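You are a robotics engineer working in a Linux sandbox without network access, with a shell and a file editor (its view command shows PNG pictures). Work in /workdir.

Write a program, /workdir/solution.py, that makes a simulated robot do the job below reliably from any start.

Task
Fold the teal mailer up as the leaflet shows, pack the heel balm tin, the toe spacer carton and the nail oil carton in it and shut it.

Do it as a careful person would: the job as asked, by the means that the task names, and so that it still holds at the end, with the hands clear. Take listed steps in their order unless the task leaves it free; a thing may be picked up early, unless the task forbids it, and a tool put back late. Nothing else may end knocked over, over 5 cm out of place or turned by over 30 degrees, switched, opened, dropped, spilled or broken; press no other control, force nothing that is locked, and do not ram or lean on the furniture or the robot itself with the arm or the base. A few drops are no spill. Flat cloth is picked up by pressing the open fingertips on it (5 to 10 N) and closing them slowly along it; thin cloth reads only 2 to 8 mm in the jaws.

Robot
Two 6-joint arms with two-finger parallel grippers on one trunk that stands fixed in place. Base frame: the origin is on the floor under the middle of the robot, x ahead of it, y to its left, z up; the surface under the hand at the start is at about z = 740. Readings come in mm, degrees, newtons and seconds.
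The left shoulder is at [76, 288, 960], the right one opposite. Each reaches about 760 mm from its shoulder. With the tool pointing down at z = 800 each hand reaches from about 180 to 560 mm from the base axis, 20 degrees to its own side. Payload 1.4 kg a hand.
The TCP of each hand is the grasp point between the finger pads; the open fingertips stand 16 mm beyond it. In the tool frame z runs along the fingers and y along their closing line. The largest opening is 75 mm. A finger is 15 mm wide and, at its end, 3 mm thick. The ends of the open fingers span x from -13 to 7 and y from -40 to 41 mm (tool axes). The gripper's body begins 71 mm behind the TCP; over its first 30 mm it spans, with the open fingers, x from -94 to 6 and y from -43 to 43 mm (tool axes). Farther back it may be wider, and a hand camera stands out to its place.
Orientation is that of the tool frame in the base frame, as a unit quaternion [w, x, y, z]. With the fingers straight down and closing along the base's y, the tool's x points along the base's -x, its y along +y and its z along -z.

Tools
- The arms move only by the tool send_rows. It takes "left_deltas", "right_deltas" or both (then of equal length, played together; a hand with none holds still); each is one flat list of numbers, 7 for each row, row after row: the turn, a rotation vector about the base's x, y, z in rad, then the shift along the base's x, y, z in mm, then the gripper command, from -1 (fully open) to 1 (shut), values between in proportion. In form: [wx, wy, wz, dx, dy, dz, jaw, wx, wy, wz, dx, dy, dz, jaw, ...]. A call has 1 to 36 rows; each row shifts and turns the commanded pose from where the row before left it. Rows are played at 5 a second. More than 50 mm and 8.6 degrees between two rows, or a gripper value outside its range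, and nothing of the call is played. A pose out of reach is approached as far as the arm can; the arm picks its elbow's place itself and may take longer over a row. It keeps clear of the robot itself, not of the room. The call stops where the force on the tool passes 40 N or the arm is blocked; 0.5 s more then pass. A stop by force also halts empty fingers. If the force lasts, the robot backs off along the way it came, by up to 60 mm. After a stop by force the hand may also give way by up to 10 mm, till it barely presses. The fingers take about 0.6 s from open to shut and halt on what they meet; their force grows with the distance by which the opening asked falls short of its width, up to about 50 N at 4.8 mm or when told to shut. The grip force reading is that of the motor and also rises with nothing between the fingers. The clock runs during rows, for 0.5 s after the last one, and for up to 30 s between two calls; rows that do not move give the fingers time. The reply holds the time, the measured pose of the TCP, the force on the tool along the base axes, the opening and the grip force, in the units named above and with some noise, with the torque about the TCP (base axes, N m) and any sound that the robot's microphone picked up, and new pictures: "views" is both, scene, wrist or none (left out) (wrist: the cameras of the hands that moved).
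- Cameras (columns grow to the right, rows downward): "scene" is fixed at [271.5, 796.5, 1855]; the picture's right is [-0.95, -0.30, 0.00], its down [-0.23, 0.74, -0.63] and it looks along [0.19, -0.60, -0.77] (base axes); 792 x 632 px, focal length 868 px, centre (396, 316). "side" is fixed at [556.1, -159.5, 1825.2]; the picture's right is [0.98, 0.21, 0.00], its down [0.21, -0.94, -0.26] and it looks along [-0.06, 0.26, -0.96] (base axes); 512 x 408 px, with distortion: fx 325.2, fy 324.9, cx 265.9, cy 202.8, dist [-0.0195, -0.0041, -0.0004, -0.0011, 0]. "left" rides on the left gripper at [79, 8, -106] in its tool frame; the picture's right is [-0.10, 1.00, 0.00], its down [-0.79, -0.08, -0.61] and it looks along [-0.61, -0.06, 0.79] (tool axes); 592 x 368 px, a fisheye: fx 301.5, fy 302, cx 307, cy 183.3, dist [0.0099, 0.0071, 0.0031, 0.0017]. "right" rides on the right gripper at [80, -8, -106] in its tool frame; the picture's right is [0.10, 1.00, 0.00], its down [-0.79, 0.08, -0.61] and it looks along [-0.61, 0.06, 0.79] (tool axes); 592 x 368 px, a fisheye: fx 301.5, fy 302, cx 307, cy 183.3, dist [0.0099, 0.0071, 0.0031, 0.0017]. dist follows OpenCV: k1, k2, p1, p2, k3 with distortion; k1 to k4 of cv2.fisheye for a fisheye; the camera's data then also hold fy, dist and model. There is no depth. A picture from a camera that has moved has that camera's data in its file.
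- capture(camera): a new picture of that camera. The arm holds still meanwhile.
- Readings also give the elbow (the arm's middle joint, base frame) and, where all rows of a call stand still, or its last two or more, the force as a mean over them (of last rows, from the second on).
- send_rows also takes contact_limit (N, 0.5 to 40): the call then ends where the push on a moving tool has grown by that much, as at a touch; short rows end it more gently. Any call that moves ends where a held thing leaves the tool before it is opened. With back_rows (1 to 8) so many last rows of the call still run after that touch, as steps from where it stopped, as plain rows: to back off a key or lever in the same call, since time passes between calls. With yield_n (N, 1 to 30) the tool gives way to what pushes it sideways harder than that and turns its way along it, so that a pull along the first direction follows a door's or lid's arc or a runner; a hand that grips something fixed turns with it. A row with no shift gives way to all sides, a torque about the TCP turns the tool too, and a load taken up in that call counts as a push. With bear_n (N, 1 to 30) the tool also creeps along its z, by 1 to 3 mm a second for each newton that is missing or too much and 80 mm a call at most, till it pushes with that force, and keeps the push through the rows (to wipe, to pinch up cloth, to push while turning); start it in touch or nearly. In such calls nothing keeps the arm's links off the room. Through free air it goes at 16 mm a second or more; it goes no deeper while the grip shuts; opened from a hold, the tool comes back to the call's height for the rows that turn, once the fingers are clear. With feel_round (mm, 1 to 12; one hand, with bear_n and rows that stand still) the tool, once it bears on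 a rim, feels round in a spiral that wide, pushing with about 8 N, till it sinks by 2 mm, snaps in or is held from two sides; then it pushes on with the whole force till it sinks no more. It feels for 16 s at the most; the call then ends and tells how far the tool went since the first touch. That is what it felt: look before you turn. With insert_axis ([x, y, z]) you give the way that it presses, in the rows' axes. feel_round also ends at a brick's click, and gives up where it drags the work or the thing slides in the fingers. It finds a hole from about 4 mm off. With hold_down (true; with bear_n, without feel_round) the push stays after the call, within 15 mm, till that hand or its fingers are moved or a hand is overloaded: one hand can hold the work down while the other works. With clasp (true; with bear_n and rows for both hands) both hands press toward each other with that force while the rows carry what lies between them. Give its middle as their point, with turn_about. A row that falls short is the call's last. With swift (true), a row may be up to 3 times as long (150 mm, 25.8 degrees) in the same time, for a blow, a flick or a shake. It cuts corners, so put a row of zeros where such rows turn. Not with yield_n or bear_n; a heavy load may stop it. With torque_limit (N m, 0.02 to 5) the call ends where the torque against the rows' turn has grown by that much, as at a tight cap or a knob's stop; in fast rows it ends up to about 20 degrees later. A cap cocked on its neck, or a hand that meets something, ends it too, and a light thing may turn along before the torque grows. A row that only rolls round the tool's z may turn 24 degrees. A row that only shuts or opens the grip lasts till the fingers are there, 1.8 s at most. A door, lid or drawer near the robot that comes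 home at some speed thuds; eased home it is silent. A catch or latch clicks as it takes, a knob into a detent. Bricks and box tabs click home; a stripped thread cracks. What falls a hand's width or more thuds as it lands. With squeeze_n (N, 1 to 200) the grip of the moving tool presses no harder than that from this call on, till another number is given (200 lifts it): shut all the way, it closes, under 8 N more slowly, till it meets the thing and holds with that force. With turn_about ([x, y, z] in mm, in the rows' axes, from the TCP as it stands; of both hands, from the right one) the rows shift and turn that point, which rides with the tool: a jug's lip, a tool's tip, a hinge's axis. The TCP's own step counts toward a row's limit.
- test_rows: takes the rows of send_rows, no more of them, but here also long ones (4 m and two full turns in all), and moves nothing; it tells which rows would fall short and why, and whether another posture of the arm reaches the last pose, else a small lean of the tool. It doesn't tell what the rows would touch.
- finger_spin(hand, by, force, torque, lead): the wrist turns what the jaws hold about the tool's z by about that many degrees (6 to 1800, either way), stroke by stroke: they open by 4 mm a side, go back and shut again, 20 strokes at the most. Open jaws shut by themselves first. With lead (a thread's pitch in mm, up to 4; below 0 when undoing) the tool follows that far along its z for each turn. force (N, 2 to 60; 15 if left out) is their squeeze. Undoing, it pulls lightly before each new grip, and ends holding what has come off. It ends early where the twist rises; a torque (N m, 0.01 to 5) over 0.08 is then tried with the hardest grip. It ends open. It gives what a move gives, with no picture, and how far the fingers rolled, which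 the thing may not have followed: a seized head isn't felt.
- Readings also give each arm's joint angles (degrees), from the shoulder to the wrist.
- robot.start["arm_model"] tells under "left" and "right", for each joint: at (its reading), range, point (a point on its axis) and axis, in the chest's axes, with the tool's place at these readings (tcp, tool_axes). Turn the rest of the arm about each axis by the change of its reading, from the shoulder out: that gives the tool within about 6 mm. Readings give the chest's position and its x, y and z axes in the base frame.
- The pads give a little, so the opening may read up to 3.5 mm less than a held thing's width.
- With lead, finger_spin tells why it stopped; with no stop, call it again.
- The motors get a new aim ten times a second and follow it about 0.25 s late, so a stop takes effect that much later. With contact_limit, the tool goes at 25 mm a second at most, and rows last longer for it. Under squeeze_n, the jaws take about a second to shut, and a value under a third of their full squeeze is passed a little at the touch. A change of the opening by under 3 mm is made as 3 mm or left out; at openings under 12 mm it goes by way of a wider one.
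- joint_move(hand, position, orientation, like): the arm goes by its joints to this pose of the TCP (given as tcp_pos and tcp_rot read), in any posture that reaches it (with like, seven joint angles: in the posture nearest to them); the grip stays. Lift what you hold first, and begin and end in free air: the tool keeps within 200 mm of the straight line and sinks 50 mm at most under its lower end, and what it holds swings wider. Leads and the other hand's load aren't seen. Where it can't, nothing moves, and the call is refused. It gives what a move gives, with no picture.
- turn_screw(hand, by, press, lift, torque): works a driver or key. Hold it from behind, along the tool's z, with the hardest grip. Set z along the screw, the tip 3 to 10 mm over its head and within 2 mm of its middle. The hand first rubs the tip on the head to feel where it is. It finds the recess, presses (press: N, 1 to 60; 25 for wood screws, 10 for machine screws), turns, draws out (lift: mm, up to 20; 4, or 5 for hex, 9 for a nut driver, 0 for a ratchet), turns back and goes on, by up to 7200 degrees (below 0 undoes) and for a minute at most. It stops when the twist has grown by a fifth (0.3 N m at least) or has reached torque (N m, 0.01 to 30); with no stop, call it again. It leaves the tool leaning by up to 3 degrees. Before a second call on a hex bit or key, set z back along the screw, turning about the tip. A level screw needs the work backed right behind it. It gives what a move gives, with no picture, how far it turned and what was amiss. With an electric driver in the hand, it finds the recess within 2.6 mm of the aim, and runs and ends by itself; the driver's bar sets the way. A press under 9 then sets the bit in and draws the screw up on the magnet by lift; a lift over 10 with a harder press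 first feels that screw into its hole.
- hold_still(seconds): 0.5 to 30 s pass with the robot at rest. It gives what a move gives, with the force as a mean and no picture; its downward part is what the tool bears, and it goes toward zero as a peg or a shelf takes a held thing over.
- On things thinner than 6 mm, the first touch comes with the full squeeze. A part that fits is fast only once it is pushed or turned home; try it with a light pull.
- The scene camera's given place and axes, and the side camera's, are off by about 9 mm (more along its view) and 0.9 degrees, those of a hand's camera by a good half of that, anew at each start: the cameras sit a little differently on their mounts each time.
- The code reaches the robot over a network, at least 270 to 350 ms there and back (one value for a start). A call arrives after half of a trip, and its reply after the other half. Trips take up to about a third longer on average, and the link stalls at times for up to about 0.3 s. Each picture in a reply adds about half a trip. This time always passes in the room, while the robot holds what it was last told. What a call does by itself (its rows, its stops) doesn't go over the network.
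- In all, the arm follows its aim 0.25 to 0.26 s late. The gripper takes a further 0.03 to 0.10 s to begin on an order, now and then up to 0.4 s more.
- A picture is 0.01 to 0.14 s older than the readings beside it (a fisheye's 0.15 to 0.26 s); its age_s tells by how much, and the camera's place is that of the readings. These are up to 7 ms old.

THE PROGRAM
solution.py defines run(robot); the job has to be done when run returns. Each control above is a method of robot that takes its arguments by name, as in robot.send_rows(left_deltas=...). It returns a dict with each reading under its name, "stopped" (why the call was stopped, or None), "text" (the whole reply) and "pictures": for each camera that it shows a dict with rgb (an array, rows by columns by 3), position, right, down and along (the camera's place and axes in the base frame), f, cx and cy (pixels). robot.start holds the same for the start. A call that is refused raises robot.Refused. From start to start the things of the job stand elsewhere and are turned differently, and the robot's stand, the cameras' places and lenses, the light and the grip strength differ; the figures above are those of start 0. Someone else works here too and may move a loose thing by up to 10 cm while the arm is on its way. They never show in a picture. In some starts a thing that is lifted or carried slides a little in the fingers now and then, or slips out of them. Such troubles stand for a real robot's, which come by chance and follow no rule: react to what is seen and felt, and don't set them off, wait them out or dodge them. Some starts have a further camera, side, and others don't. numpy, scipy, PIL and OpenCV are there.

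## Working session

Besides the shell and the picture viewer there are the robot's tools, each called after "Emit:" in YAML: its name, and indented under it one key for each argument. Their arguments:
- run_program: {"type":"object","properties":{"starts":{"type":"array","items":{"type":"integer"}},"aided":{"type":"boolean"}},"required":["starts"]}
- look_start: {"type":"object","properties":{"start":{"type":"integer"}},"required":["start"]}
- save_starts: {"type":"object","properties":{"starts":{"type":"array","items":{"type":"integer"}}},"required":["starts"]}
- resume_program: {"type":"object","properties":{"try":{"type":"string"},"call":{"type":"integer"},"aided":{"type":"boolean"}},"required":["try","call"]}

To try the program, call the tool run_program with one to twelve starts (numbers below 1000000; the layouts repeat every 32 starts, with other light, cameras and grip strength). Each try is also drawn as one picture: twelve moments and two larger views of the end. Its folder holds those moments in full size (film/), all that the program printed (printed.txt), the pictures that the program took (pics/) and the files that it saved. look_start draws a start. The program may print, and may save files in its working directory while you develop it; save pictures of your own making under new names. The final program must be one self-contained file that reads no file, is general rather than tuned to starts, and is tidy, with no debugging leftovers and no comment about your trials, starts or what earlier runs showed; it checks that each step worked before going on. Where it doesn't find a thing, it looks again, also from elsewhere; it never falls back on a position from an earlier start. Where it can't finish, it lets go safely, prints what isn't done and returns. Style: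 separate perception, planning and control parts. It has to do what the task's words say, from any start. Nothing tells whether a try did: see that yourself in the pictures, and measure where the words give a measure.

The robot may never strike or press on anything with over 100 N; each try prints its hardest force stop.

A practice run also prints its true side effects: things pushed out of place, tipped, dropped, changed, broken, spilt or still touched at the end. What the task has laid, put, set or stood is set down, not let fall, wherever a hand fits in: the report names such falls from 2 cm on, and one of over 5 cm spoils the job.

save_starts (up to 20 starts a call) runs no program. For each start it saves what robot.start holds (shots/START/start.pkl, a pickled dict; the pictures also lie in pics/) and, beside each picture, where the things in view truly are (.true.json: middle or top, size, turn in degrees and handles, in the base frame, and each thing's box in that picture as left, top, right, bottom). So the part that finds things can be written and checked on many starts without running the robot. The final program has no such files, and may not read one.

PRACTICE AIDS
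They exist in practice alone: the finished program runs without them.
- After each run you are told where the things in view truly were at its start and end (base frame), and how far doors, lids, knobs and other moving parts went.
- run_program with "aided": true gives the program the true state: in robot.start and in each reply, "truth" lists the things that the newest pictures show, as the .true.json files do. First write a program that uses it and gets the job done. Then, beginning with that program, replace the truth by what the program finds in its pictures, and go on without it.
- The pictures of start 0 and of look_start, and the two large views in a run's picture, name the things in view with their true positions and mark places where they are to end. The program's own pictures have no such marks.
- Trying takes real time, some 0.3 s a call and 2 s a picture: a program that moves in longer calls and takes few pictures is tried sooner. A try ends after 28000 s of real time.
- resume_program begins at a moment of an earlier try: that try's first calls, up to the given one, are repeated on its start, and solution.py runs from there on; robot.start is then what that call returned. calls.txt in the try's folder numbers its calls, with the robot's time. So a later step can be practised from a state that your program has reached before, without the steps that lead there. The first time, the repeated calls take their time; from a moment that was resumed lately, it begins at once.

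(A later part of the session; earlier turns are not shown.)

Emit:
run_program:
  starts: [204,205,206,207,208,209,210,211,212,213,214,215]
  aided: false

```text
start 204: the program ran to its end; ended at 868 s after 389 calls; force stops 0; side effects: none; picture: runs/089_start204/film.png
truly, at the start (base frame, mm): teal mailer middle [432.0, 80.0, 741.0], turned -110.0 degrees; heel balm tin middle [512.0, -217.0, 756.0], turned 178.0 degrees; teal mailer inside top [436.0, 79.0, 743.0], turned -110.0 degrees; toe spacer carton middle [516.0, -298.0, 756.0], turned -177.0 degrees; nail oil carton middle [520.0, -373.0, 757.0], turned -172.0 degrees; teal mailer front wall middle [345.0, 111.0, 741.0], turned to 0.0 degrees (shut 90.0, open 0.0); teal mailer right front ear middle [303.0, -9.0, 741.0], turned to -0.0 degrees (shut 90.0, open 0.0); teal mailer right inner wall middle [364.0, -112.0, 741.0], turned to 0.0 degrees (shut 90.0, open 0.0); order board middle [516.0, -295.0, 744.0], turned -177.0 degrees; teal mailer right outer wall middle [387.0, -47.0, 741.0], turned to 0.0 degrees (shut 90.0, open 0.0); teal mailer left front ear middle [388.0, 231.0, 741.0], turned to -0.0 degrees (shut 90.0, open 0.0); teal mailer right wall top middle [376.0, -80.0, 741.0], turned to 0.0 degrees (shut 90.0, open 0.0); teal mailer left outer wall middle [477.0, 207.0, 741.0], turned to 0.0 degrees (shut 90.0, open 0.0); teal mailer back wall middle [520.0, 49.0, 741.0], turned to -0.0 degrees (shut 90.0, open 0.0); teal mailer right back ear middle [476.0, -71.0, 741.0], turned to 0.0 degrees (shut 90.0, open 0.0); teal mailer left wall top middle [489.0, 240.0, 741.0], turned to 0.0 degrees (shut 90.0, open 0.0)
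truly, at the end (base frame, mm): teal mailer middle [360.0, 87.0, 741.0], turned -84.0 degrees; heel balm tin middle [357.0, 149.0, 752.0], turned -177.0 degrees; teal mailer inside top [364.0, 87.0, 743.0], turned -84.0 degrees; toe spacer carton middle [378.0, 33.0, 751.0], turned -175.0 degrees; nail oil carton middle [370.0, 83.0, 752.0], turned -173.0 degrees; teal mailer left wall top middle [349.0, 186.0, 805.0], turned to 88.9 degrees (shut 90.0, open 0.0); teal mailer left outer wall middle [349.0, 190.0, 773.0], turned to 89.6 degrees (shut 90.0, open 0.0); teal mailer left front ear middle [315.0, 183.0, 772.0], turned to 89.5 degrees (shut 90.0, open 0.0); teal mailer left lid wing middle [351.0, 178.0, 779.0], turned to 90.7 degrees (shut 90.0, open 0.0); teal mailer left inner wall middle [350.0, 183.0, 774.0], turned to 90.4 degrees (shut 90.0, open 0.0); teal mailer left back ear middle [383.0, 190.0, 771.0], turned to 89.6 degrees (shut 90.0, open 0.0); order board middle [516.0, -295.0, 744.0], turned -177.0 degrees; teal mailer lid middle [360.0, 87.0, 802.0], turned to 91.1 degrees (shut 90.0, open 0.0); teal mailer front wall middle [299.0, 80.0, 773.0], turned to 89.2 degrees (shut 90.0, open 0.0); teal mailer tuck flap middle [302.0, 81.0, 772.0], turned to 88.5 degrees (shut 90.0, open 0.0); teal mailer back wall middle [421.0, 93.0, 773.0], turned to 91.1 degrees (shut 90.0, open 0.0)
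truly, parts that move: teal mailer front wall turns from 90 (shut) to 0 (open) degrees: 0 at the start, 0 to 144.5 on the way, 89.2 at the end; teal mailer right front ear turns from 90 (shut) to 0 (open) degrees: -0 at the start, -13.7 to 169.6 on the way, 89.5 at the end; teal mailer right inner wall turns from 90 (shut) to 0 (open) degrees: 0 at the start, 0 to 111.3 on the way, 92 at the end; teal mailer right outer wall turns from 90 (shut) to 0 (open) degrees: 0 at the start, 0 to 90.4 on the way, 89.6 at the end; teal mailer left front ear turns from 90 (shut) to 0 (open) degrees: -0 at the start, -13.7 to 162.9 on the way, 89.5 at the end; teal mailer right wall top turns from 90 (shut) to 0 (open) degrees: 0 at the start, 0 to 91.6 on the way, 87.4 at the end; teal mailer left outer wall turns from 90 (shut) to 0 (open) degrees: 0 at the start, 0 to 90.4 on the way, 89.6 at the end; teal mailer back wall turns from 90 (shut) to 0 (open) degrees: -0 at the start, -0 to 156.1 on the way, 91.1 at the end
The mailer is packed and shut.

start 205: the program ran to its end; ended at 875 s after 394 calls; force stops 0; side effects: none; picture: runs/089_start205/film.png
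truly, at the start (base frame, mm): teal mailer middle [446.0, 69.0, 741.0], turned -108.0 degrees; heel balm tin middle [354.0, -211.0, 756.0], turned 172.0 degrees; teal mailer inside top [450.0, 68.0, 743.0], turned -108.0 degrees; toe spacer carton middle [351.0, -292.0, 756.0], turned 178.0 degrees; nail oil carton middle [347.0, -367.0, 757.0], turned -177.0 degrees; order board middle [351.0, -289.0, 744.0], turned 177.0 degrees; teal mailer right front ear middle [319.0, -23.0, 741.0], turned to -0.0 degrees (shut 90.0, open 0.0); teal mailer front wall middle [358.0, 99.0, 741.0], turned to 0.0 degrees (shut 90.0, open 0.0); teal mailer right inner wall middle [381.0, -124.0, 741.0], turned to 0.0 degrees (shut 90.0, open 0.0); teal mailer right outer wall middle [403.0, -59.0, 741.0], turned to 0.0 degrees (shut 90.0, open 0.0); teal mailer right wall top middle [392.0, -92.0, 741.0], turned to 0.0 degrees (shut 90.0, open 0.0); teal mailer left front ear middle [400.0, 219.0, 741.0], turned to -0.0 degrees (shut 90.0, open 0.0); teal mailer right back ear middle [493.0, -81.0, 741.0], turned to 0.0 degrees (shut 90.0, open 0.0); teal mailer back wall middle [534.0, 40.0, 741.0], turned to -0.0 degrees (shut 90.0, open 0.0); teal mailer left outer wall middle [489.0, 197.0, 741.0], turned to 0.0 degrees (shut 90.0, open 0.0); teal mailer left wall top middle [500.0, 230.0, 741.0], turned to 0.0 degrees (shut 90.0, open 0.0)
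truly, at the end (base frame, mm): teal mailer middle [380.0, 80.0, 741.0], turned -85.0 degrees; heel balm tin middle [377.0, 135.0, 752.0], turned -86.0 degrees; teal mailer inside top [384.0, 80.0, 743.0], turned -85.0 degrees; toe spacer carton middle [400.0, 21.0, 751.0], turned -172.0 degrees; teal mailer left wall top middle [371.0, 180.0, 805.0], turned to 89.6 degrees (shut 90.0, open 0.0); order board middle [351.0, -290.0, 744.0], turned 177.0 degrees; teal mailer left outer wall middle [371.0, 183.0, 773.0], turned to 89.6 degrees (shut 90.0, open 0.0); teal mailer left front ear middle [337.0, 177.0, 772.0], turned to 89.5 degrees (shut 90.0, open 0.0); teal mailer left lid wing middle [372.0, 171.0, 779.0], turned to 90.7 degrees (shut 90.0, open 0.0); teal mailer left inner wall middle [372.0, 176.0, 774.0], turned to 89.7 degrees (shut 90.0, open 0.0); teal mailer left back ear middle [405.0, 183.0, 771.0], turned to 89.6 degrees (shut 90.0, open 0.0); teal mailer lid middle [381.0, 80.0, 802.0], turned to 91.2 degrees (shut 90.0, open 0.0); teal mailer front wall middle [318.0, 74.0, 773.0], turned to 89.3 degrees (shut 90.0, open 0.0); teal mailer tuck flap middle [322.0, 75.0, 772.0], turned to 88.3 degrees (shut 90.0, open 0.0); teal mailer back wall middle [441.0, 85.0, 773.0], turned to 91.0 degrees (shut 90.0, open 0.0); teal mailer right wall top middle [389.0, -20.0, 805.0], turned to 89.7 degrees (shut 90.0, open 0.0)
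truly, parts that move: teal mailer right front ear turns from 90 (shut) to 0 (open) degrees: -0 at the start, -14.1 to 172 on the way, 89.5 at the end; teal mailer front wall turns from 90 (shut) to 0 (open) degrees: 0 at the start, 0 to 144.7 on the way, 89.3 at the end; teal mailer right inner wall turns from 90 (shut) to 0 (open) degrees: 0 at the start, 0 to 111 on the way, 89.7 at the end; teal mailer right outer wall turns from 90 (shut) to 0 (open) degrees: 0 at the start, 0 to 90.4 on the way, 89.6 at the end; teal mailer right wall top turns from 90 (shut) to 0 (open) degrees: 0 at the start, 0 to 97.8 on the way, 89.7 at the end; teal mailer left front ear turns from 90 (shut) to 0 (open) degrees: -0 at the start, -14.1 to 166.5 on the way, 89.5 at the end; teal mailer right back ear turns from 90 (shut) to 0 (open) degrees: 0 at the start, -74.3 to 154.5 on the way, 89.5 at the end; teal mailer back wall turns from 90 (shut) to 0 (open) degrees: -0 at the start, -0 to 161.7 on the way, 91 at the end
The mailer is packed and shut.

start 206: the program ran to its end; ended at 894 s after 412 calls; force stops 0; side effects: none; picture: runs/089_start206/film.png
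truly, at the start (base frame, mm): teal mailer middle [333.0, 173.0, 741.0], turned -104.0 degrees; heel balm tin middle [294.0, -322.0, 756.0], turned -15.0 degrees; teal mailer inside top [337.0, 172.0, 743.0], turned -104.0 degrees; toe spacer carton middle [307.0, -242.0, 756.0], turned -9.0 degrees; nail oil carton middle [320.0, -168.0, 757.0], turned -4.0 degrees; order board middle [307.0, -245.0, 744.0], turned -9.0 degrees; teal mailer right outer wall middle [301.0, 42.0, 741.0], turned to 0.0 degrees (shut 90.0, open 0.0); teal mailer right front ear middle [214.0, 71.0, 741.0], turned to -0.0 degrees (shut 90.0, open 0.0); teal mailer right wall top middle [293.0, 8.0, 741.0], turned to 0.0 degrees (shut 90.0, open 0.0); teal mailer right inner wall middle [285.0, -26.0, 741.0], turned to 0.0 degrees (shut 90.0, open 0.0); teal mailer front wall middle [243.0, 195.0, 741.0], turned to 0.0 degrees (shut 90.0, open 0.0); teal mailer right back ear middle [392.0, 28.0, 741.0], turned to 0.0 degrees (shut 90.0, open 0.0); teal mailer back wall middle [424.0, 151.0, 741.0], turned to -0.0 degrees (shut 90.0, open 0.0); teal mailer right lid wing middle [486.0, 17.0, 741.0], turned to 0.0 degrees (shut 90.0, open 0.0); teal mailer left front ear middle [274.0, 318.0, 741.0], turned to -0.0 degrees (shut 90.0, open 0.0); teal mailer lid middle [512.0, 130.0, 741.0], turned to 0.0 degrees (shut 90.0, open 0.0)
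truly, at the end (base frame, mm): teal mailer middle [383.0, 77.0, 741.0], turned -86.0 degrees; heel balm tin middle [380.0, 133.0, 752.0], turned 99.0 degrees; teal mailer inside top [387.0, 77.0, 743.0], turned -86.0 degrees; toe spacer carton middle [389.0, 25.0, 751.0], turned 8.0 degrees; nail oil carton middle [389.0, 77.0, 752.0], turned 3.0 degrees; teal mailer left wall top middle [377.0, 177.0, 805.0], turned to 84.4 degrees (shut 90.0, open 0.0); teal mailer left outer wall middle [376.0, 180.0, 773.0], turned to 89.6 degrees (shut 90.0, open 0.0); order board middle [307.0, -245.0, 744.0], turned -9.0 degrees; teal mailer left front ear middle [342.0, 174.0, 772.0], turned to 89.5 degrees (shut 90.0, open 0.0); teal mailer left lid wing middle [378.0, 168.0, 779.0], turned to 90.6 degrees (shut 90.0, open 0.0); teal mailer left inner wall middle [377.0, 173.0, 774.0], turned to 94.9 degrees (shut 90.0, open 0.0); teal mailer left back ear middle [410.0, 179.0, 771.0], turned to 89.6 degrees (shut 90.0, open 0.0); teal mailer lid middle [384.0, 77.0, 802.0], turned to 91.2 degrees (shut 90.0, open 0.0); teal mailer front wall middle [321.0, 73.0, 773.0], turned to 89.3 degrees (shut 90.0, open 0.0); teal mailer tuck flap middle [324.0, 73.0, 772.0], turned to 88.4 degrees (shut 90.0, open 0.0); teal mailer back wall middle [444.0, 81.0, 773.0], turned to 91.0 degrees (shut 90.0, open 0.0)
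truly, parts that move: teal mailer right outer wall turns from 90 (shut) to 0 (open) degrees: 0 at the start, 0 to 90.4 on the way, 89.6 at the end; teal mailer right front ear turns from 90 (shut) to 0 (open) degrees: -0 at the start, -13.3 to 169.6 on the way, 89.5 at the end; teal mailer right wall top turns from 90 (shut) to 0 (open) degrees: 0 at the start, 0 to 97.5 on the way, 87.5 at the end; teal mailer right inner wall turns from 90 (shut) to 0 (open) degrees: 0 at the start, 0 to 109.8 on the way, 91.8 at the end; teal mailer front wall turns from 90 (shut) to 0 (open) degrees: 0 at the start, 0 to 144.3 on the way, 89.3 at the end; teal mailer right back ear turns from 90 (shut) to 0 (open) degrees: 0 at the start, -59.8 to 156.8 on the way, 89.5 at the end; teal mailer back wall turns from 90 (shut) to 0 (open) degrees: -0 at the start, -0 to 158.3 on the way, 91 at the end; teal mailer right lid wing turns from 90 (shut) to 0 (open) degrees: 0 at the start, 0 to 169.2 on the way, 89.1 at the end
pack the toe spacer carton: the right arm was stopped: stopped in row 5 (right hand): the held thing left the tool; the commanded pose is now the measured one
The mailer is packed and shut.

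start 207: the program ran to its end; ended at 867 s after 393 calls; force stops 0; side effects: none; picture: runs/089_start207/film.png
truly, at the start (base frame, mm): teal mailer middle [435.0, 121.0, 741.0], turned -115.0 degrees; heel balm tin middle [565.0, -183.0, 756.0], turned 108.0 degrees; teal mailer inside top [439.0, 119.0, 743.0], turned -115.0 degrees; toe spacer carton middle [490.0, -215.0, 756.0], turned 113.0 degrees; nail oil carton middle [421.0, -244.0, 757.0], turned 118.0 degrees; teal mailer right inner wall middle [350.0, -65.0, 741.0], turned to 0.0 degrees (shut 90.0, open 0.0); order board middle [493.0, -214.0, 744.0], turned 113.0 degrees; teal mailer right front ear middle [299.0, 43.0, 741.0], turned to -0.0 degrees (shut 90.0, open 0.0); teal mailer right wall top middle [364.0, -34.0, 741.0], turned to 0.0 degrees (shut 90.0, open 0.0); teal mailer front wall middle [351.0, 160.0, 741.0], turned to 0.0 degrees (shut 90.0, open 0.0); teal mailer right outer wall middle [379.0, -2.0, 741.0], turned to 0.0 degrees (shut 90.0, open 0.0); teal mailer right back ear middle [465.0, -34.0, 741.0], turned to 0.0 degrees (shut 90.0, open 0.0); teal mailer right lid wing middle [555.0, -62.0, 741.0], turned to 0.0 degrees (shut 90.0, open 0.0); teal mailer left front ear middle [406.0, 275.0, 741.0], turned to -0.0 degrees (shut 90.0, open 0.0); teal mailer back wall middle [520.0, 81.0, 741.0], turned to -0.0 degrees (shut 90.0, open 0.0); teal mailer left outer wall middle [492.0, 243.0, 741.0], turned to 0.0 degrees (shut 90.0, open 0.0)
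truly, at the end (base frame, mm): teal mailer middle [394.0, 91.0, 741.0], turned -86.0 degrees; heel balm tin middle [390.0, 144.0, 752.0], turned 173.0 degrees; teal mailer inside top [398.0, 92.0, 743.0], turned -86.0 degrees; toe spacer carton middle [404.0, 34.0, 751.0], turned 6.0 degrees; nail oil carton middle [394.0, 82.0, 752.0], turned 7.0 degrees; teal mailer left wall top middle [387.0, 191.0, 805.0], turned to 85.0 degrees (shut 90.0, open 0.0); teal mailer left front ear middle [352.0, 189.0, 772.0], turned to 89.5 degrees (shut 90.0, open 0.0); teal mailer left outer wall middle [387.0, 195.0, 773.0], turned to 89.6 degrees (shut 90.0, open 0.0); teal mailer left lid wing middle [388.0, 183.0, 779.0], turned to 91.4 degrees (shut 90.0, open 0.0); teal mailer left inner wall middle [387.0, 187.0, 774.0], turned to 94.3 degrees (shut 90.0, open 0.0); teal mailer left back ear middle [420.0, 194.0, 771.0], turned to 89.6 degrees (shut 90.0, open 0.0); order board middle [500.0, -212.0, 744.0], turned 113.0 degrees; teal mailer lid middle [395.0, 91.0, 802.0], turned to 91.4 degrees (shut 90.0, open 0.0); teal mailer front wall middle [332.0, 87.0, 773.0], turned to 89.3 degrees (shut 90.0, open 0.0); teal mailer tuck flap middle [335.0, 87.0, 772.0], turned to 88.1 degrees (shut 90.0, open 0.0); teal mailer back wall middle [455.0, 96.0, 773.0], turned to 90.8 degrees (shut 90.0, open 0.0)
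truly, parts that move: teal mailer right inner wall turns from 90 (shut) to 0 (open) degrees: 0 at the start, 0 to 111.1 on the way, 92.9 at the end; teal mailer right front ear turns from 90 (shut) to 0 (open) degrees: -0 at the start, -14.2 to 168.1 on the way, 89.5 at the end; teal mailer right wall top turns from 90 (shut) to 0 (open) degrees: 0 at the start, 0 to 97.1 on the way, 86.5 at the end; teal mailer front wall turns from 90 (shut) to 0 (open) degrees: 0 at the start, 0 to 144.8 on the way, 89.3 at the end; teal mailer right outer wall turns from 90 (shut) to 0 (open) degrees: 0 at the start, 0 to 90.4 on the way, 89.6 at the end; teal mailer right back ear turns from 90 (shut) to 0 (open) degrees: 0 at the start, -64.1 to 158.1 on the way, 89.5 at the end; teal mailer right lid wing turns from 90 (shut) to 0 (open) degrees: 0 at the start, 0 to 172 on the way, 91 at the end; teal mailer left front ear turns from 90 (shut) to 0 (open) degrees: -0 at the start, -14.1 to 167.8 on the way, 89.5 at the end
pack the nail oil carton: the right fingers stand 0 mm apart, not 13 to 23
The mailer is packed and shut.

start 208: the program ran to its end; ended at 838 s after 385 calls; force stops 0; side effects: none; picture: runs/089_start208/film.png
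truly, at the start (base frame, mm): teal mailer middle [390.0, 177.0, 741.0], turned -86.0 degrees; heel balm tin middle [477.0, -246.0, 756.0], turned 48.0 degrees; teal mailer inside top [394.0, 178.0, 743.0], turned -86.0 degrees; toe spacer carton middle [412.0, -197.0, 756.0], turned 53.0 degrees; nail oil carton middle [352.0, -152.0, 757.0], turned 58.0 degrees; order board middle [415.0, -199.0, 744.0], turned 53.0 degrees; teal mailer front wall middle [297.0, 171.0, 741.0], turned to 0.0 degrees (shut 90.0, open 0.0); teal mailer right front ear middle [306.0, 44.0, 741.0], turned to -0.0 degrees (shut 90.0, open 0.0); teal mailer right inner wall middle [403.0, -26.0, 741.0], turned to 0.0 degrees (shut 90.0, open 0.0); teal mailer right outer wall middle [398.0, 43.0, 741.0], turned to 0.0 degrees (shut 90.0, open 0.0); teal mailer right wall top middle [401.0, 8.0, 741.0], turned to 0.0 degrees (shut 90.0, open 0.0); teal mailer left front ear middle [290.0, 299.0, 741.0], turned to -0.0 degrees (shut 90.0, open 0.0); teal mailer back wall middle [482.0, 184.0, 741.0], turned to -0.0 degrees (shut 90.0, open 0.0); teal mailer left outer wall middle [381.0, 312.0, 741.0], turned to 0.0 degrees (shut 90.0, open 0.0); teal mailer right back ear middle [489.0, 56.0, 741.0], turned to 0.0 degrees (shut 90.0, open 0.0); teal mailer left wall top middle [378.0, 347.0, 741.0], turned to 0.0 degrees (shut 90.0, open 0.0)
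truly, at the end (base frame, mm): teal mailer middle [382.0, 88.0, 741.0], turned -85.0 degrees; heel balm tin middle [378.0, 143.0, 752.0], turned 52.0 degrees; teal mailer inside top [386.0, 88.0, 743.0], turned -85.0 degrees; toe spacer carton middle [387.0, 31.0, 751.0], turned 6.0 degrees; nail oil carton middle [389.0, 82.0, 752.0], turned 6.0 degrees; teal mailer left wall top middle [374.0, 188.0, 805.0], turned to 84.6 degrees (shut 90.0, open 0.0); teal mailer left outer wall middle [374.0, 191.0, 773.0], turned to 89.6 degrees (shut 90.0, open 0.0); teal mailer left front ear middle [340.0, 185.0, 772.0], turned to 89.5 degrees (shut 90.0, open 0.0); teal mailer left lid wing middle [375.0, 179.0, 779.0], turned to 91.1 degrees (shut 90.0, open 0.0); teal mailer left inner wall middle [375.0, 184.0, 774.0], turned to 94.7 degrees (shut 90.0, open 0.0); teal mailer left back ear middle [408.0, 190.0, 771.0], turned to 89.6 degrees (shut 90.0, open 0.0); order board middle [415.0, -199.0, 744.0], turned 53.0 degrees; teal mailer lid middle [382.0, 88.0, 802.0], turned to 91.0 degrees (shut 90.0, open 0.0); teal mailer front wall middle [320.0, 83.0, 773.0], turned to 89.2 degrees (shut 90.0, open 0.0); teal mailer tuck flap middle [323.0, 83.0, 772.0], turned to 88.6 degrees (shut 90.0, open 0.0); teal mailer back wall middle [443.0, 93.0, 773.0], turned to 91.2 degrees (shut 90.0, open 0.0)
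truly, parts that move: teal mailer front wall turns from 90 (shut) to 0 (open) degrees: 0 at the start, 0 to 144.4 on the way, 89.2 at the end; teal mailer right front ear turns from 90 (shut) to 0 (open) degrees: -0 at the start, -13.6 to 168.4 on the way, 89.5 at the end; teal mailer right inner wall turns from 90 (shut) to 0 (open) degrees: 0 at the start, 0 to 110.6 on the way, 96.4 at the end; teal mailer right outer wall turns from 90 (shut) to 0 (open) degrees: 0 at the start, 0 to 90.4 on the way, 89.6 at the end; teal mailer right wall top turns from 90 (shut) to 0 (open) degrees: 0 at the start, 0 to 90.9 on the way, 82.9 at the end; teal mailer left front ear turns from 90 (shut) to 0 (open) degrees: -0 at the start, -13.6 to 163.5 on the way, 89.5 at the end; teal mailer back wall turns from 90 (shut) to 0 (open) degrees: -0 at the start, -0.1 to 161.3 on the way, 91.2 at the end; teal mailer left outer wall turns from 90 (shut) to 0 (open) degrees: 0 at the start, 0 to 90.3 on the way, 89.6 at the end
The mailer is packed and shut.

start 209: the program ran to its end; ended at 902 s after 386 calls; force stops 0; side effects: none; picture: runs/089_start209/film.png
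truly, at the start (base frame, mm): teal mailer middle [461.0, 253.0, 741.0], turned -126.0 degrees; heel balm tin middle [540.0, -80.0, 756.0], turned 113.0 degrees; teal mailer inside top [464.0, 250.0, 743.0], turned -126.0 degrees; toe spacer carton middle [468.0, -118.0, 756.0], turned 118.0 degrees; nail oil carton middle [402.0, -153.0, 757.0], turned 123.0 degrees; teal mailer right outer wall middle [382.0, 143.0, 741.0], turned to 0.0 degrees (shut 90.0, open 0.0); teal mailer right front ear middle [312.0, 203.0, 741.0], turned to -0.0 degrees (shut 90.0, open 0.0); teal mailer right wall top middle [362.0, 115.0, 741.0], turned to 0.0 degrees (shut 90.0, open 0.0); teal mailer right inner wall middle [342.0, 87.0, 741.0], turned to 0.0 degrees (shut 90.0, open 0.0); teal mailer front wall middle [385.0, 307.0, 741.0], turned to 0.0 degrees (shut 90.0, open 0.0); teal mailer right back ear middle [461.0, 96.0, 741.0], turned to 0.0 degrees (shut 90.0, open 0.0); teal mailer back wall middle [536.0, 198.0, 741.0], turned to -0.0 degrees (shut 90.0, open 0.0); teal mailer right lid wing middle [544.0, 51.0, 741.0], turned to 0.0 degrees (shut 90.0, open 0.0); teal mailer left front ear middle [460.0, 410.0, 741.0], turned to -0.0 degrees (shut 90.0, open 0.0); teal mailer lid middle [610.0, 145.0, 741.0], turned to 0.0 degrees (shut 90.0, open 0.0); teal mailer left outer wall middle [539.0, 362.0, 741.0], turned to 0.0 degrees (shut 90.0, open 0.0)
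truly, at the end (base frame, mm): teal mailer middle [382.0, 83.0, 741.0], turned -85.0 degrees; heel balm tin middle [377.0, 135.0, 752.0], turned 84.0 degrees; toe spacer carton middle [392.0, 30.0, 751.0], turned 3.0 degrees; nail oil carton middle [386.0, 82.0, 752.0], turned -172.0 degrees; teal mailer left wall top middle [373.0, 183.0, 805.0], turned to 85.7 degrees (shut 90.0, open 0.0); teal mailer left outer wall middle [373.0, 186.0, 773.0], turned to 89.6 degrees (shut 90.0, open 0.0); teal mailer left front ear middle [339.0, 180.0, 772.0], turned to 89.5 degrees (shut 90.0, open 0.0); teal mailer left lid wing middle [374.0, 175.0, 779.0], turned to 91.0 degrees (shut 90.0, open 0.0); teal mailer left inner wall middle [373.0, 179.0, 774.0], turned to 93.6 degrees (shut 90.0, open 0.0); teal mailer left back ear middle [406.0, 186.0, 771.0], turned to 89.6 degrees (shut 90.0, open 0.0); teal mailer lid middle [383.0, 83.0, 802.0], turned to 91.2 degrees (shut 90.0, open 0.0); teal mailer front wall middle [321.0, 78.0, 773.0], turned to 89.3 degrees (shut 90.0, open 0.0); teal mailer tuck flap middle [324.0, 78.0, 772.0], turned to 88.4 degrees (shut 90.0, open 0.0); teal mailer back wall middle [443.0, 89.0, 773.0], turned to 91.0 degrees (shut 90.0, open 0.0); order board middle [471.0, -116.0, 744.0], turned 118.0 degrees; teal mailer right wall top middle [392.0, -16.0, 805.0], turned to 84.7 degrees (shut 90.0, open 0.0)
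truly, parts that move: teal mailer right outer wall turns from 90 (shut) to 0 (open) degrees: 0 at the start, -0.2 to 90.4 on the way, 89.6 at the end; teal mailer right front ear turns from 90 (shut) to 0 (open) degrees: -0 at the start, -16.1 to 169.3 on the way, 89.5 at the end; teal mailer right wall top turns from 90 (shut) to 0 (open) degrees: 0 at the start, 0 to 97.8 on the way, 84.7 at the end; teal mailer right inner wall turns from 90 (shut) to 0 (open) degrees: 0 at the start, 0 to 110.4 on the way, 94.7 at the end; teal mailer front wall turns from 90 (shut) to 0 (open) degrees: 0 at the start, 0 to 145.2 on the way, 89.3 at the end; teal mailer right back ear turns from 90 (shut) to 0 (open) degrees: 0 at the start, -57.7 to 155 on the way, 89.5 at the end; teal mailer back wall turns from 90 (shut) to 0 (open) degrees: -0 at the start, -0.2 to 157.5 on the way, 91 at the end; teal mailer right lid wing turns from 90 (shut) to 0 (open) degrees: 0 at the start, 0 to 172 on the way, 90.1 at the end
The mailer is packed and shut.

start 210: the program ran to its end; ended at 953 s after 403 calls; force stops 0; side effects: none; picture: runs/089_start210/film.png
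truly, at the start (base frame, mm): teal mailer middle [464.0, 138.0, 741.0], turned -92.0 degrees; heel balm tin middle [558.0, -162.0, 756.0], turned 170.0 degrees; teal mailer inside top [468.0, 138.0, 743.0], turned -92.0 degrees; toe spacer carton middle [551.0, -243.0, 756.0], turned 175.0 degrees; nail oil carton middle [545.0, -317.0, 757.0], turned -180.0 degrees; teal mailer front wall middle [372.0, 142.0, 741.0], turned to 0.0 degrees (shut 90.0, open 0.0); teal mailer right front ear middle [368.0, 14.0, 741.0], turned to 0.0 degrees (shut 90.0, open 0.0); teal mailer left front ear middle [377.0, 269.0, 741.0], turned to 0.0 degrees (shut 90.0, open 0.0); teal mailer right inner wall middle [457.0, -66.0, 741.0], turned to 0.0 degrees (shut 90.0, open 0.0); order board middle [551.0, -240.0, 744.0], turned 175.0 degrees; teal mailer right outer wall middle [459.0, 3.0, 741.0], turned to 0.0 degrees (shut 90.0, open 0.0); teal mailer right wall top middle [458.0, -31.0, 741.0], turned to 0.0 degrees (shut 90.0, open 0.0); teal mailer left outer wall middle [469.0, 273.0, 741.0], turned to 0.0 degrees (shut 90.0, open 0.0); teal mailer left wall top middle [471.0, 308.0, 741.0], turned to 0.0 degrees (shut 90.0, open 0.0); teal mailer back wall middle [557.0, 135.0, 741.0], turned to -0.0 degrees (shut 90.0, open 0.0); teal mailer right back ear middle [551.0, 8.0, 741.0], turned to 0.0 degrees (shut 90.0, open 0.0)
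truly, at the end (base frame, mm): teal mailer middle [397.0, 97.0, 741.0], turned -93.0 degrees; heel balm tin middle [403.0, 152.0, 752.0], turned -151.0 degrees; teal mailer inside top [401.0, 97.0, 743.0], turned -93.0 degrees; toe spacer carton middle [405.0, 38.0, 751.0], turned 176.0 degrees; nail oil carton middle [404.0, 92.0, 752.0], turned 177.0 degrees; teal mailer left wall top middle [401.0, 197.0, 805.0], turned to 89.9 degrees (shut 90.0, open 0.0); teal mailer left front ear middle [367.0, 199.0, 772.0], turned to 89.5 degrees (shut 90.0, open 0.0); teal mailer left outer wall middle [402.0, 201.0, 773.0], turned to 89.6 degrees (shut 90.0, open 0.0); teal mailer left lid wing middle [401.0, 189.0, 779.0], turned to 90.9 degrees (shut 90.0, open 0.0); teal mailer left inner wall middle [401.0, 194.0, 774.0], turned to 89.5 degrees (shut 90.0, open 0.0); teal mailer left back ear middle [435.0, 196.0, 771.0], turned to 89.6 degrees (shut 90.0, open 0.0); teal mailer lid middle [397.0, 97.0, 802.0], turned to 91.0 degrees (shut 90.0, open 0.0); teal mailer front wall middle [335.0, 100.0, 773.0], turned to 89.2 degrees (shut 90.0, open 0.0); teal mailer tuck flap middle [338.0, 100.0, 772.0], turned to 88.6 degrees (shut 90.0, open 0.0); order board middle [552.0, -240.0, 744.0], turned 175.0 degrees; teal mailer back wall middle [458.0, 94.0, 773.0], turned to 91.2 degrees (shut 90.0, open 0.0)
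truly, parts that move: teal mailer front wall turns from 90 (shut) to 0 (open) degrees: 0 at the start, 0 to 144.1 on the way, 89.2 at the end; teal mailer right front ear turns from 90 (shut) to 0 (open) degrees: 0 at the start, -12.9 to 163.3 on the way, 89.5 at the end; teal mailer left front ear turns from 90 (shut) to 0 (open) degrees: 0 at the start, -12.9 to 164.1 on the way, 89.5 at the end; teal mailer right inner wall turns from 90 (shut) to 0 (open) degrees: 0 at the start, 0 to 111.9 on the way, 90.4 at the end; teal mailer right outer wall turns from 90 (shut) to 0 (open) degrees: 0 at the start, 0 to 90.4 on the way, 89.6 at the end; teal mailer right wall top turns from 90 (shut) to 0 (open) degrees: 0 at the start, 0 to 90.5 on the way, 88.9 at the end; teal mailer left outer wall turns from 90 (shut) to 0 (open) degrees: 0 at the start, -2.1 to 90.4 on the way, 89.6 at the end; teal mailer left wall top turns from 90 (shut) to 0 (open) degrees: 0 at the start, 0 to 98.4 on the way, 89.9 at the end
pack the heel balm tin: the right arm was stopped: stopped in row 6 (right hand): the held thing left the tool; the commanded pose is now the measured one
pack the nail oil carton: the right arm was stopped: stopped in row 6 (right hand): the held thing left the tool; the commanded pose is now the measured one
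The mailer is packed and shut.

start 211: the program ran to its end; ended at 943 s after 422 calls; force stops 0; side effects: none; picture: runs/089_start211/film.png
truly, at the start (base frame, mm): teal mailer middle [448.0, 123.0, 741.0], turned -87.0 degrees; heel balm tin middle [401.0, -197.0, 756.0], turned -155.0 degrees; teal mailer inside top [452.0, 123.0, 743.0], turned -87.0 degrees; toe spacer carton middle [442.0, -267.0, 756.0], turned -150.0 degrees; nail oil carton middle [479.0, -332.0, 757.0], turned -145.0 degrees; teal mailer front wall middle [356.0, 117.0, 741.0], turned to 0.0 degrees (shut 90.0, open 0.0); teal mailer right front ear middle [364.0, -10.0, 741.0], turned to -0.0 degrees (shut 90.0, open 0.0); order board middle [440.0, -265.0, 744.0], turned -150.0 degrees; teal mailer right inner wall middle [460.0, -81.0, 741.0], turned to 0.0 degrees (shut 90.0, open 0.0); teal mailer right outer wall middle [456.0, -12.0, 741.0], turned to 0.0 degrees (shut 90.0, open 0.0); teal mailer right wall top middle [458.0, -47.0, 741.0], turned to 0.0 degrees (shut 90.0, open 0.0); teal mailer left front ear middle [349.0, 244.0, 741.0], turned to -0.0 degrees (shut 90.0, open 0.0); teal mailer left outer wall middle [440.0, 257.0, 741.0], turned to 0.0 degrees (shut 90.0, open 0.0); teal mailer right back ear middle [547.0, 1.0, 741.0], turned to 0.0 degrees (shut 90.0, open 0.0); teal mailer back wall middle [541.0, 128.0, 741.0], turned to -0.0 degrees (shut 90.0, open 0.0); teal mailer left wall top middle [438.0, 292.0, 741.0], turned to 0.0 degrees (shut 90.0, open 0.0)
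truly, at the end (base frame, mm): teal mailer middle [382.0, 80.0, 741.0], turned -85.0 degrees; heel balm tin middle [381.0, 138.0, 752.0], turned -101.0 degrees; teal mailer inside top [386.0, 81.0, 743.0], turned -85.0 degrees; toe spacer carton middle [395.0, 28.0, 751.0], turned -174.0 degrees; nail oil carton middle [387.0, 81.0, 752.0], turned -174.0 degrees; teal mailer left wall top middle [373.0, 180.0, 805.0], turned to 83.4 degrees (shut 90.0, open 0.0); teal mailer left outer wall middle [373.0, 183.0, 773.0], turned to 89.6 degrees (shut 90.0, open 0.0); teal mailer left front ear middle [339.0, 177.0, 772.0], turned to 89.5 degrees (shut 90.0, open 0.0); teal mailer left lid wing middle [374.0, 171.0, 779.0], turned to 91.4 degrees (shut 90.0, open 0.0); teal mailer left inner wall middle [374.0, 176.0, 774.0], turned to 95.9 degrees (shut 90.0, open 0.0); teal mailer left back ear middle [407.0, 183.0, 771.0], turned to 89.6 degrees (shut 90.0, open 0.0); order board middle [440.0, -264.0, 744.0], turned -150.0 degrees; teal mailer lid middle [383.0, 80.0, 802.0], turned to 91.0 degrees (shut 90.0, open 0.0); teal mailer front wall middle [321.0, 75.0, 773.0], turned to 89.2 degrees (shut 90.0, open 0.0); teal mailer tuck flap middle [324.0, 75.0, 772.0], turned to 88.6 degrees (shut 90.0, open 0.0); teal mailer back wall middle [443.0, 86.0, 773.0], turned to 91.2 degrees (shut 90.0, open 0.0)
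truly, parts that move: teal mailer front wall turns from 90 (shut) to 0 (open) degrees: 0 at the start, 0 to 144.5 on the way, 89.2 at the end; teal mailer right front ear turns from 90 (shut) to 0 (open) degrees: -0 at the start, -13.6 to 169.3 on the way, 89.5 at the end; teal mailer right inner wall turns from 90 (shut) to 0 (open) degrees: 0 at the start, 0 to 110.2 on the way, 89.9 at the end; teal mailer right outer wall turns from 90 (shut) to 0 (open) degrees: 0 at the start, 0 to 90.3 on the way, 89.6 at the end; teal mailer right wall top turns from 90 (shut) to 0 (open) degrees: 0 at the start, 0 to 97.8 on the way, 89.4 at the end; teal mailer left front ear turns from 90 (shut) to 0 (open) degrees: -0 at the start, -13.6 to 167.4 on the way, 89.5 at the end; teal mailer left outer wall turns from 90 (shut) to 0 (open) degrees: 0 at the start, 0 to 90.4 on the way, 89.6 at the end; teal mailer right back ear turns from 90 (shut) to 0 (open) degrees: 0 at the start, -56.7 to 152.1 on the way, 89.5 at the end
bend the left wing: the mailer is not seen
bend the left wing: the mailer is not seen
The mailer is packed and shut.

start 212: the program ran to its end; ended at 941 s after 412 calls; force stops 0; side effects: none; picture: runs/089_start212/film.png
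truly, at the start (base frame, mm): teal mailer middle [365.0, -18.0, 741.0], turned -123.0 degrees; heel balm tin middle [386.0, -335.0, 756.0], turned 82.0 degrees; teal mailer inside top [368.0, -20.0, 743.0], turned -123.0 degrees; toe spacer carton middle [306.0, -332.0, 756.0], turned 88.0 degrees; nail oil carton middle [231.0, -328.0, 757.0], turned 93.0 degrees; teal mailer right front ear middle [218.0, -74.0, 741.0], turned to -0.0 degrees (shut 90.0, open 0.0); teal mailer right outer wall middle [291.0, -131.0, 741.0], turned to 0.0 degrees (shut 90.0, open 0.0); teal mailer front wall middle [287.0, 33.0, 741.0], turned to 0.0 degrees (shut 90.0, open 0.0); teal mailer right wall top middle [272.0, -160.0, 741.0], turned to 0.0 degrees (shut 90.0, open 0.0); teal mailer right inner wall middle [253.0, -189.0, 741.0], turned to 0.0 degrees (shut 90.0, open 0.0); order board middle [309.0, -332.0, 744.0], turned 87.0 degrees; teal mailer right back ear middle [372.0, -175.0, 741.0], turned to 0.0 degrees (shut 90.0, open 0.0); teal mailer back wall middle [443.0, -69.0, 741.0], turned to -0.0 degrees (shut 90.0, open 0.0); teal mailer left front ear middle [358.0, 139.0, 741.0], turned to -0.0 degrees (shut 90.0, open 0.0); teal mailer left outer wall middle [439.0, 95.0, 741.0], turned to 0.0 degrees (shut 90.0, open 0.0); teal mailer right lid wing middle [457.0, -216.0, 741.0], turned to 0.0 degrees (shut 90.0, open 0.0)
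truly, at the end (base frame, mm): teal mailer middle [364.0, 99.0, 741.0], turned -83.0 degrees; heel balm tin middle [356.0, 157.0, 752.0], turned 90.0 degrees; teal mailer inside top [367.0, 100.0, 743.0], turned -83.0 degrees; toe spacer carton middle [373.0, 45.0, 751.0], turned -173.0 degrees; nail oil carton middle [368.0, 94.0, 752.0], turned -172.0 degrees; order board middle [308.0, -332.0, 744.0], turned 87.0 degrees; teal mailer left wall top middle [351.0, 199.0, 805.0], turned to 89.1 degrees (shut 90.0, open 0.0); teal mailer left outer wall middle [350.0, 202.0, 773.0], turned to 89.6 degrees (shut 90.0, open 0.0); teal mailer left front ear middle [317.0, 194.0, 772.0], turned to 89.5 degrees (shut 90.0, open 0.0); teal mailer left lid wing middle [352.0, 190.0, 779.0], turned to 91.2 degrees (shut 90.0, open 0.0); teal mailer left inner wall middle [351.0, 195.0, 774.0], turned to 90.2 degrees (shut 90.0, open 0.0); teal mailer left back ear middle [384.0, 203.0, 771.0], turned to 89.6 degrees (shut 90.0, open 0.0); teal mailer lid middle [364.0, 99.0, 802.0], turned to 91.1 degrees (shut 90.0, open 0.0); teal mailer front wall middle [302.0, 91.0, 773.0], turned to 89.3 degrees (shut 90.0, open 0.0); teal mailer tuck flap middle [305.0, 92.0, 772.0], turned to 88.5 degrees (shut 90.0, open 0.0); teal mailer back wall middle [424.0, 107.0, 773.0], turned to 91.1 degrees (shut 90.0, open 0.0)
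truly, parts that move: teal mailer right front ear turns from 90 (shut) to 0 (open) degrees: -0 at the start, -15.1 to 166.7 on the way, 89.5 at the end; teal mailer right outer wall turns from 90 (shut) to 0 (open) degrees: 0 at the start, 0 to 90.4 on the way, 89.6 at the end; teal mailer front wall turns from 90 (shut) to 0 (open) degrees: 0 at the start, 0 to 145.3 on the way, 89.3 at the end; teal mailer right wall top turns from 90 (shut) to 0 (open) degrees: 0 at the start, 0 to 98 on the way, 86.6 at the end; teal mailer right inner wall turns from 90 (shut) to 0 (open) degrees: 0 at the start, 0 to 104.7 on the way, 92.7 at the end; teal mailer right back ear turns from 90 (shut) to 0 (open) degrees: 0 at the start, -56.1 to 151.3 on the way, 89.5 at the end; teal mailer back wall turns from 90 (shut) to 0 (open) degrees: -0 at the start, -0 to 157.2 on the way, 91.1 at the end; teal mailer left front ear turns from 90 (shut) to 0 (open) degrees: -0 at the start, -15.1 to 168.2 on the way, 89.5 at the end
pack the nail oil carton: the nail oil carton has moved
The mailer is packed and shut.

start 213: the program ran to its end; ended at 909 s after 399 calls; force stops 0; side effects: none; picture: runs/089_start213/film.png
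truly, at the start (base frame, mm): teal mailer middle [465.0, 249.0, 741.0], turned -66.0 degrees; heel balm tin middle [559.0, -85.0, 756.0], turned 98.0 degrees; teal mailer inside top [468.0, 250.0, 743.0], turned -66.0 degrees; toe spacer carton middle [480.0, -104.0, 756.0], turned 104.0 degrees; nail oil carton middle [407.0, -121.0, 757.0], turned 109.0 degrees; teal mailer front wall middle [380.0, 211.0, 741.0], turned to 0.0 degrees (shut 90.0, open 0.0); teal mailer left front ear middle [329.0, 328.0, 741.0], turned to -0.0 degrees (shut 90.0, open 0.0); teal mailer right front ear middle [433.0, 95.0, 741.0], turned to -0.0 degrees (shut 90.0, open 0.0); teal mailer left outer wall middle [410.0, 372.0, 741.0], turned to 0.0 degrees (shut 90.0, open 0.0); teal mailer right outer wall middle [520.0, 125.0, 741.0], turned to 0.0 degrees (shut 90.0, open 0.0); teal mailer left wall top middle [396.0, 404.0, 741.0], turned to 0.0 degrees (shut 90.0, open 0.0); teal mailer back wall middle [550.0, 286.0, 741.0], turned to -0.0 degrees (shut 90.0, open 0.0); teal mailer left inner wall middle [382.0, 435.0, 741.0], turned to 0.0 degrees (shut 90.0, open 0.0); teal mailer right wall top middle [534.0, 93.0, 741.0], turned to 0.0 degrees (shut 90.0, open 0.0); teal mailer left back ear middle [497.0, 402.0, 741.0], turned to 0.0 degrees (shut 90.0, open 0.0); teal mailer right inner wall middle [548.0, 62.0, 741.0], turned to 0.0 degrees (shut 90.0, open 0.0)
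truly, at the end (base frame, mm): teal mailer middle [384.0, 82.0, 741.0], turned -84.0 degrees; heel balm tin middle [378.0, 131.0, 752.0], turned 32.0 degrees; teal mailer inside top [388.0, 82.0, 743.0], turned -84.0 degrees; toe spacer carton middle [396.0, 23.0, 751.0], turned 5.0 degrees; nail oil carton middle [384.0, 70.0, 752.0], turned 7.0 degrees; teal mailer left wall top middle [374.0, 182.0, 805.0], turned to 85.2 degrees (shut 90.0, open 0.0); teal mailer left outer wall middle [374.0, 185.0, 773.0], turned to 89.6 degrees (shut 90.0, open 0.0); teal mailer left lid wing middle [375.0, 174.0, 779.0], turned to 89.1 degrees (shut 90.0, open 0.0); teal mailer left front ear middle [340.0, 178.0, 772.0], turned to 89.5 degrees (shut 90.0, open 0.0); teal mailer left inner wall middle [374.0, 178.0, 774.0], turned to 94.2 degrees (shut 90.0, open 0.0); teal mailer left back ear middle [407.0, 185.0, 771.0], turned to 89.6 degrees (shut 90.0, open 0.0); teal mailer lid middle [384.0, 82.0, 802.0], turned to 91.0 degrees (shut 90.0, open 0.0); teal mailer front wall middle [322.0, 76.0, 773.0], turned to 89.2 degrees (shut 90.0, open 0.0); teal mailer tuck flap middle [325.0, 76.0, 772.0], turned to 88.6 degrees (shut 90.0, open 0.0); teal mailer back wall middle [445.0, 88.0, 773.0], turned to 91.2 degrees (shut 90.0, open 0.0); order board middle [483.0, -103.0, 744.0], turned 103.0 degrees
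truly, parts that move: teal mailer front wall turns from 90 (shut) to 0 (open) degrees: 0 at the start, 0 to 144.4 on the way, 89.2 at the end; teal mailer left front ear turns from 90 (shut) to 0 (open) degrees: -0 at the start, -13.3 to 161.4 on the way, 89.5 at the end; teal mailer right front ear turns from 90 (shut) to 0 (open) degrees: -0 at the start, -13.3 to 168.7 on the way, 89.5 at the end; teal mailer left outer wall turns from 90 (shut) to 0 (open) degrees: 0 at the start, 0 to 90.4 on the way, 89.6 at the end; teal mailer right outer wall turns from 90 (shut) to 0 (open) degrees: 0 at the start, 0 to 90.4 on the way, 89.6 at the end; teal mailer left wall top turns from 90 (shut) to 0 (open) degrees: 0 at the start, 0 to 99.2 on the way, 85.2 at the end; teal mailer back wall turns from 90 (shut) to 0 (open) degrees: -0 at the start, -0.1 to 156.5 on the way, 91.2 at the end; teal mailer left inner wall turns from 90 (shut) to 0 (open) degrees: 0 at the start, 0 to 108.2 on the way, 94.2 at the end
pack the heel balm tin: the heel balm tin has moved
The mailer is packed and shut.

start 214: the program ran to its end; ended at 930 s after 413 calls; force stops 0; side effects: none; picture: runs/089_start214/film.png
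truly, at the start (base frame, mm): teal mailer middle [457.0, 189.0, 741.0], turned -89.0 degrees; heel balm tin middle [759.0, -187.0, 756.0], turned 65.0 degrees; teal mailer inside top [461.0, 189.0, 743.0], turned -89.0 degrees; toe spacer carton middle [683.0, -160.0, 756.0], turned 71.0 degrees; nail oil carton middle [612.0, -135.0, 757.0], turned 76.0 degrees; teal mailer front wall middle [364.0, 187.0, 741.0], turned to 0.0 degrees (shut 90.0, open 0.0); teal mailer right front ear middle [368.0, 60.0, 741.0], turned to 0.0 degrees (shut 90.0, open 0.0); teal mailer left front ear middle [363.0, 315.0, 741.0], turned to 0.0 degrees (shut 90.0, open 0.0); teal mailer right outer wall middle [460.0, 54.0, 741.0], turned to 0.0 degrees (shut 90.0, open 0.0); teal mailer left outer wall middle [454.0, 324.0, 741.0], turned to 0.0 degrees (shut 90.0, open 0.0); teal mailer right wall top middle [460.0, 19.0, 741.0], turned to 0.0 degrees (shut 90.0, open 0.0); teal mailer back wall middle [550.0, 191.0, 741.0], turned to -0.0 degrees (shut 90.0, open 0.0); teal mailer left wall top middle [454.0, 359.0, 741.0], turned to 0.0 degrees (shut 90.0, open 0.0); teal mailer right inner wall middle [461.0, -15.0, 741.0], turned to 0.0 degrees (shut 90.0, open 0.0); teal mailer left inner wall middle [453.0, 393.0, 741.0], turned to 0.0 degrees (shut 90.0, open 0.0); teal mailer right back ear middle [551.0, 64.0, 741.0], turned to 0.0 degrees (shut 90.0, open 0.0)
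truly, at the end (base frame, mm): teal mailer middle [413.0, 78.0, 741.0], turned -86.0 degrees; heel balm tin middle [399.0, 129.0, 752.0], turned 53.0 degrees; toe spacer carton middle [419.0, 24.0, 751.0], turned 4.0 degrees; nail oil carton middle [417.0, 72.0, 752.0], turned 6.0 degrees; teal mailer left wall top middle [406.0, 178.0, 805.0], turned to 86.7 degrees (shut 90.0, open 0.0); teal mailer left front ear middle [371.0, 175.0, 772.0], turned to 89.5 degrees (shut 90.0, open 0.0); teal mailer left outer wall middle [405.0, 181.0, 773.0], turned to 89.6 degrees (shut 90.0, open 0.0); teal mailer left lid wing middle [407.0, 169.0, 779.0], turned to 90.7 degrees (shut 90.0, open 0.0); teal mailer left inner wall middle [406.0, 174.0, 774.0], turned to 92.6 degrees (shut 90.0, open 0.0); teal mailer left back ear middle [439.0, 180.0, 771.0], turned to 89.6 degrees (shut 90.0, open 0.0); teal mailer lid middle [413.0, 78.0, 802.0], turned to 91.1 degrees (shut 90.0, open 0.0); teal mailer front wall middle [351.0, 73.0, 773.0], turned to 89.3 degrees (shut 90.0, open 0.0); teal mailer tuck flap middle [354.0, 74.0, 772.0], turned to 88.5 degrees (shut 90.0, open 0.0); teal mailer back wall middle [474.0, 82.0, 773.0], turned to 91.1 degrees (shut 90.0, open 0.0); teal mailer right wall top middle [420.0, -22.0, 805.0], turned to 88.5 degrees (shut 90.0, open 0.0); teal mailer right outer wall middle [421.0, -25.0, 773.0], turned to 89.6 degrees (shut 90.0, open 0.0)
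truly, parts that move: teal mailer front wall turns from 90 (shut) to 0 (open) degrees: 0 at the start, 0 to 144 on the way, 89.3 at the end; teal mailer right front ear turns from 90 (shut) to 0 (open) degrees: 0 at the start, -12.9 to 166.9 on the way, 89.5 at the end; teal mailer left front ear turns from 90 (shut) to 0 (open) degrees: 0 at the start, -12.8 to 167.8 on the way, 89.5 at the end; teal mailer right outer wall turns from 90 (shut) to 0 (open) degrees: 0 at the start, 0 to 90.3 on the way, 89.6 at the end; teal mailer left outer wall turns from 90 (shut) to 0 (open) degrees: 0 at the start, -0.3 to 90.4 on the way, 89.6 at the end; teal mailer right wall top turns from 90 (shut) to 0 (open) degrees: 0 at the start, 0 to 97.9 on the way, 88.5 at the end; teal mailer back wall turns from 90 (shut) to 0 (open) degrees: -0 at the start, -0.4 to 159.3 on the way, 91.1 at the end; teal mailer left wall top turns from 90 (shut) to 0 (open) degrees: 0 at the start, 0 to 98.8 on the way, 86.7 at the end
pack the toe spacer carton: the right hand stops 13 mm short
The mailer is packed and shut.

start 215: the program ran to its end; ended at 859 s after 385 calls; force stops 0; side effects: none; picture: runs/089_start215/film.png
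truly, at the start (base frame, mm): teal mailer middle [405.0, 69.0, 741.0], turned -89.0 degrees; heel balm tin middle [460.0, -300.0, 756.0], turned -63.0 degrees; teal mailer inside top [409.0, 70.0, 743.0], turned -89.0 degrees; toe spacer carton middle [529.0, -258.0, 756.0], turned -58.0 degrees; nail oil carton middle [593.0, -218.0, 757.0], turned -53.0 degrees; teal mailer front wall middle [312.0, 69.0, 741.0], turned to 0.0 degrees (shut 90.0, open 0.0); teal mailer right front ear middle [314.0, -59.0, 741.0], turned to 0.0 degrees (shut 90.0, open 0.0); teal mailer right outer wall middle [406.0, -65.0, 741.0], turned to 0.0 degrees (shut 90.0, open 0.0); teal mailer left front ear middle [312.0, 196.0, 741.0], turned to 0.0 degrees (shut 90.0, open 0.0); teal mailer right wall top middle [406.0, -100.0, 741.0], turned to 0.0 degrees (shut 90.0, open 0.0); teal mailer right inner wall middle [407.0, -135.0, 741.0], turned to 0.0 degrees (shut 90.0, open 0.0); teal mailer left outer wall middle [403.0, 204.0, 741.0], turned to 0.0 degrees (shut 90.0, open 0.0); teal mailer back wall middle [498.0, 70.0, 741.0], turned to -0.0 degrees (shut 90.0, open 0.0); teal mailer right back ear middle [498.0, -57.0, 741.0], turned to 0.0 degrees (shut 90.0, open 0.0); teal mailer left wall top middle [403.0, 239.0, 741.0], turned to 0.0 degrees (shut 90.0, open 0.0); order board middle [527.0, -259.0, 744.0], turned -58.0 degrees
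truly, at the end (base frame, mm): teal mailer middle [383.0, 90.0, 741.0], turned -83.0 degrees; heel balm tin middle [384.0, 146.0, 752.0], turned -67.0 degrees; teal mailer inside top [387.0, 90.0, 743.0], turned -83.0 degrees; toe spacer carton middle [395.0, 34.0, 751.0], turned -171.0 degrees; nail oil carton middle [389.0, 80.0, 752.0], turned -173.0 degrees; teal mailer left wall top middle [372.0, 189.0, 805.0], turned to 82.3 degrees (shut 90.0, open 0.0); teal mailer left outer wall middle [371.0, 193.0, 773.0], turned to 89.6 degrees (shut 90.0, open 0.0); teal mailer left front ear middle [337.0, 185.0, 772.0], turned to 89.5 degrees (shut 90.0, open 0.0); teal mailer left lid wing middle [373.0, 181.0, 779.0], turned to 90.0 degrees (shut 90.0, open 0.0); teal mailer left inner wall middle [372.0, 186.0, 774.0], turned to 96.9 degrees (shut 90.0, open 0.0); teal mailer left back ear middle [405.0, 193.0, 771.0], turned to 89.6 degrees (shut 90.0, open 0.0); order board middle [527.0, -259.0, 744.0], turned -58.0 degrees; teal mailer lid middle [383.0, 90.0, 802.0], turned to 91.0 degrees (shut 90.0, open 0.0); teal mailer front wall middle [322.0, 83.0, 773.0], turned to 89.2 degrees (shut 90.0, open 0.0); teal mailer tuck flap middle [325.0, 83.0, 772.0], turned to 88.6 degrees (shut 90.0, open 0.0); teal mailer back wall middle [444.0, 97.0, 773.0], turned to 91.2 degrees (shut 90.0, open 0.0)
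truly, parts that move: teal mailer front wall turns from 90 (shut) to 0 (open) degrees: 0 at the start, 0 to 144.5 on the way, 89.2 at the end; teal mailer right front ear turns from 90 (shut) to 0 (open) degrees: 0 at the start, -13.8 to 169.3 on the way, 89.5 at the end; teal mailer right outer wall turns from 90 (shut) to 0 (open) degrees: 0 at the start, 0 to 90.4 on the way, 89.6 at the end; teal mailer left front ear turns from 90 (shut) to 0 (open) degrees: 0 at the start, -13.8 to 169.1 on the way, 89.5 at the end; teal mailer right wall top turns from 90 (shut) to 0 (open) degrees: 0 at the start, 0 to 98.1 on the way, 89 at the end; teal mailer right inner wall turns from 90 (shut) to 0 (open) degrees: 0 at the start, 0 to 110 on the way, 90.4 at the end; teal mailer left outer wall turns from 90 (shut) to 0 (open) degrees: 0 at the start, -0.4 to 90.4 on the way, 89.6 at the end; teal mailer back wall turns from 90 (shut) to 0 (open) degrees: -0 at the start, -0.4 to 155.5 on the way, 91.2 at the end
The mailer is packed and shut.
```

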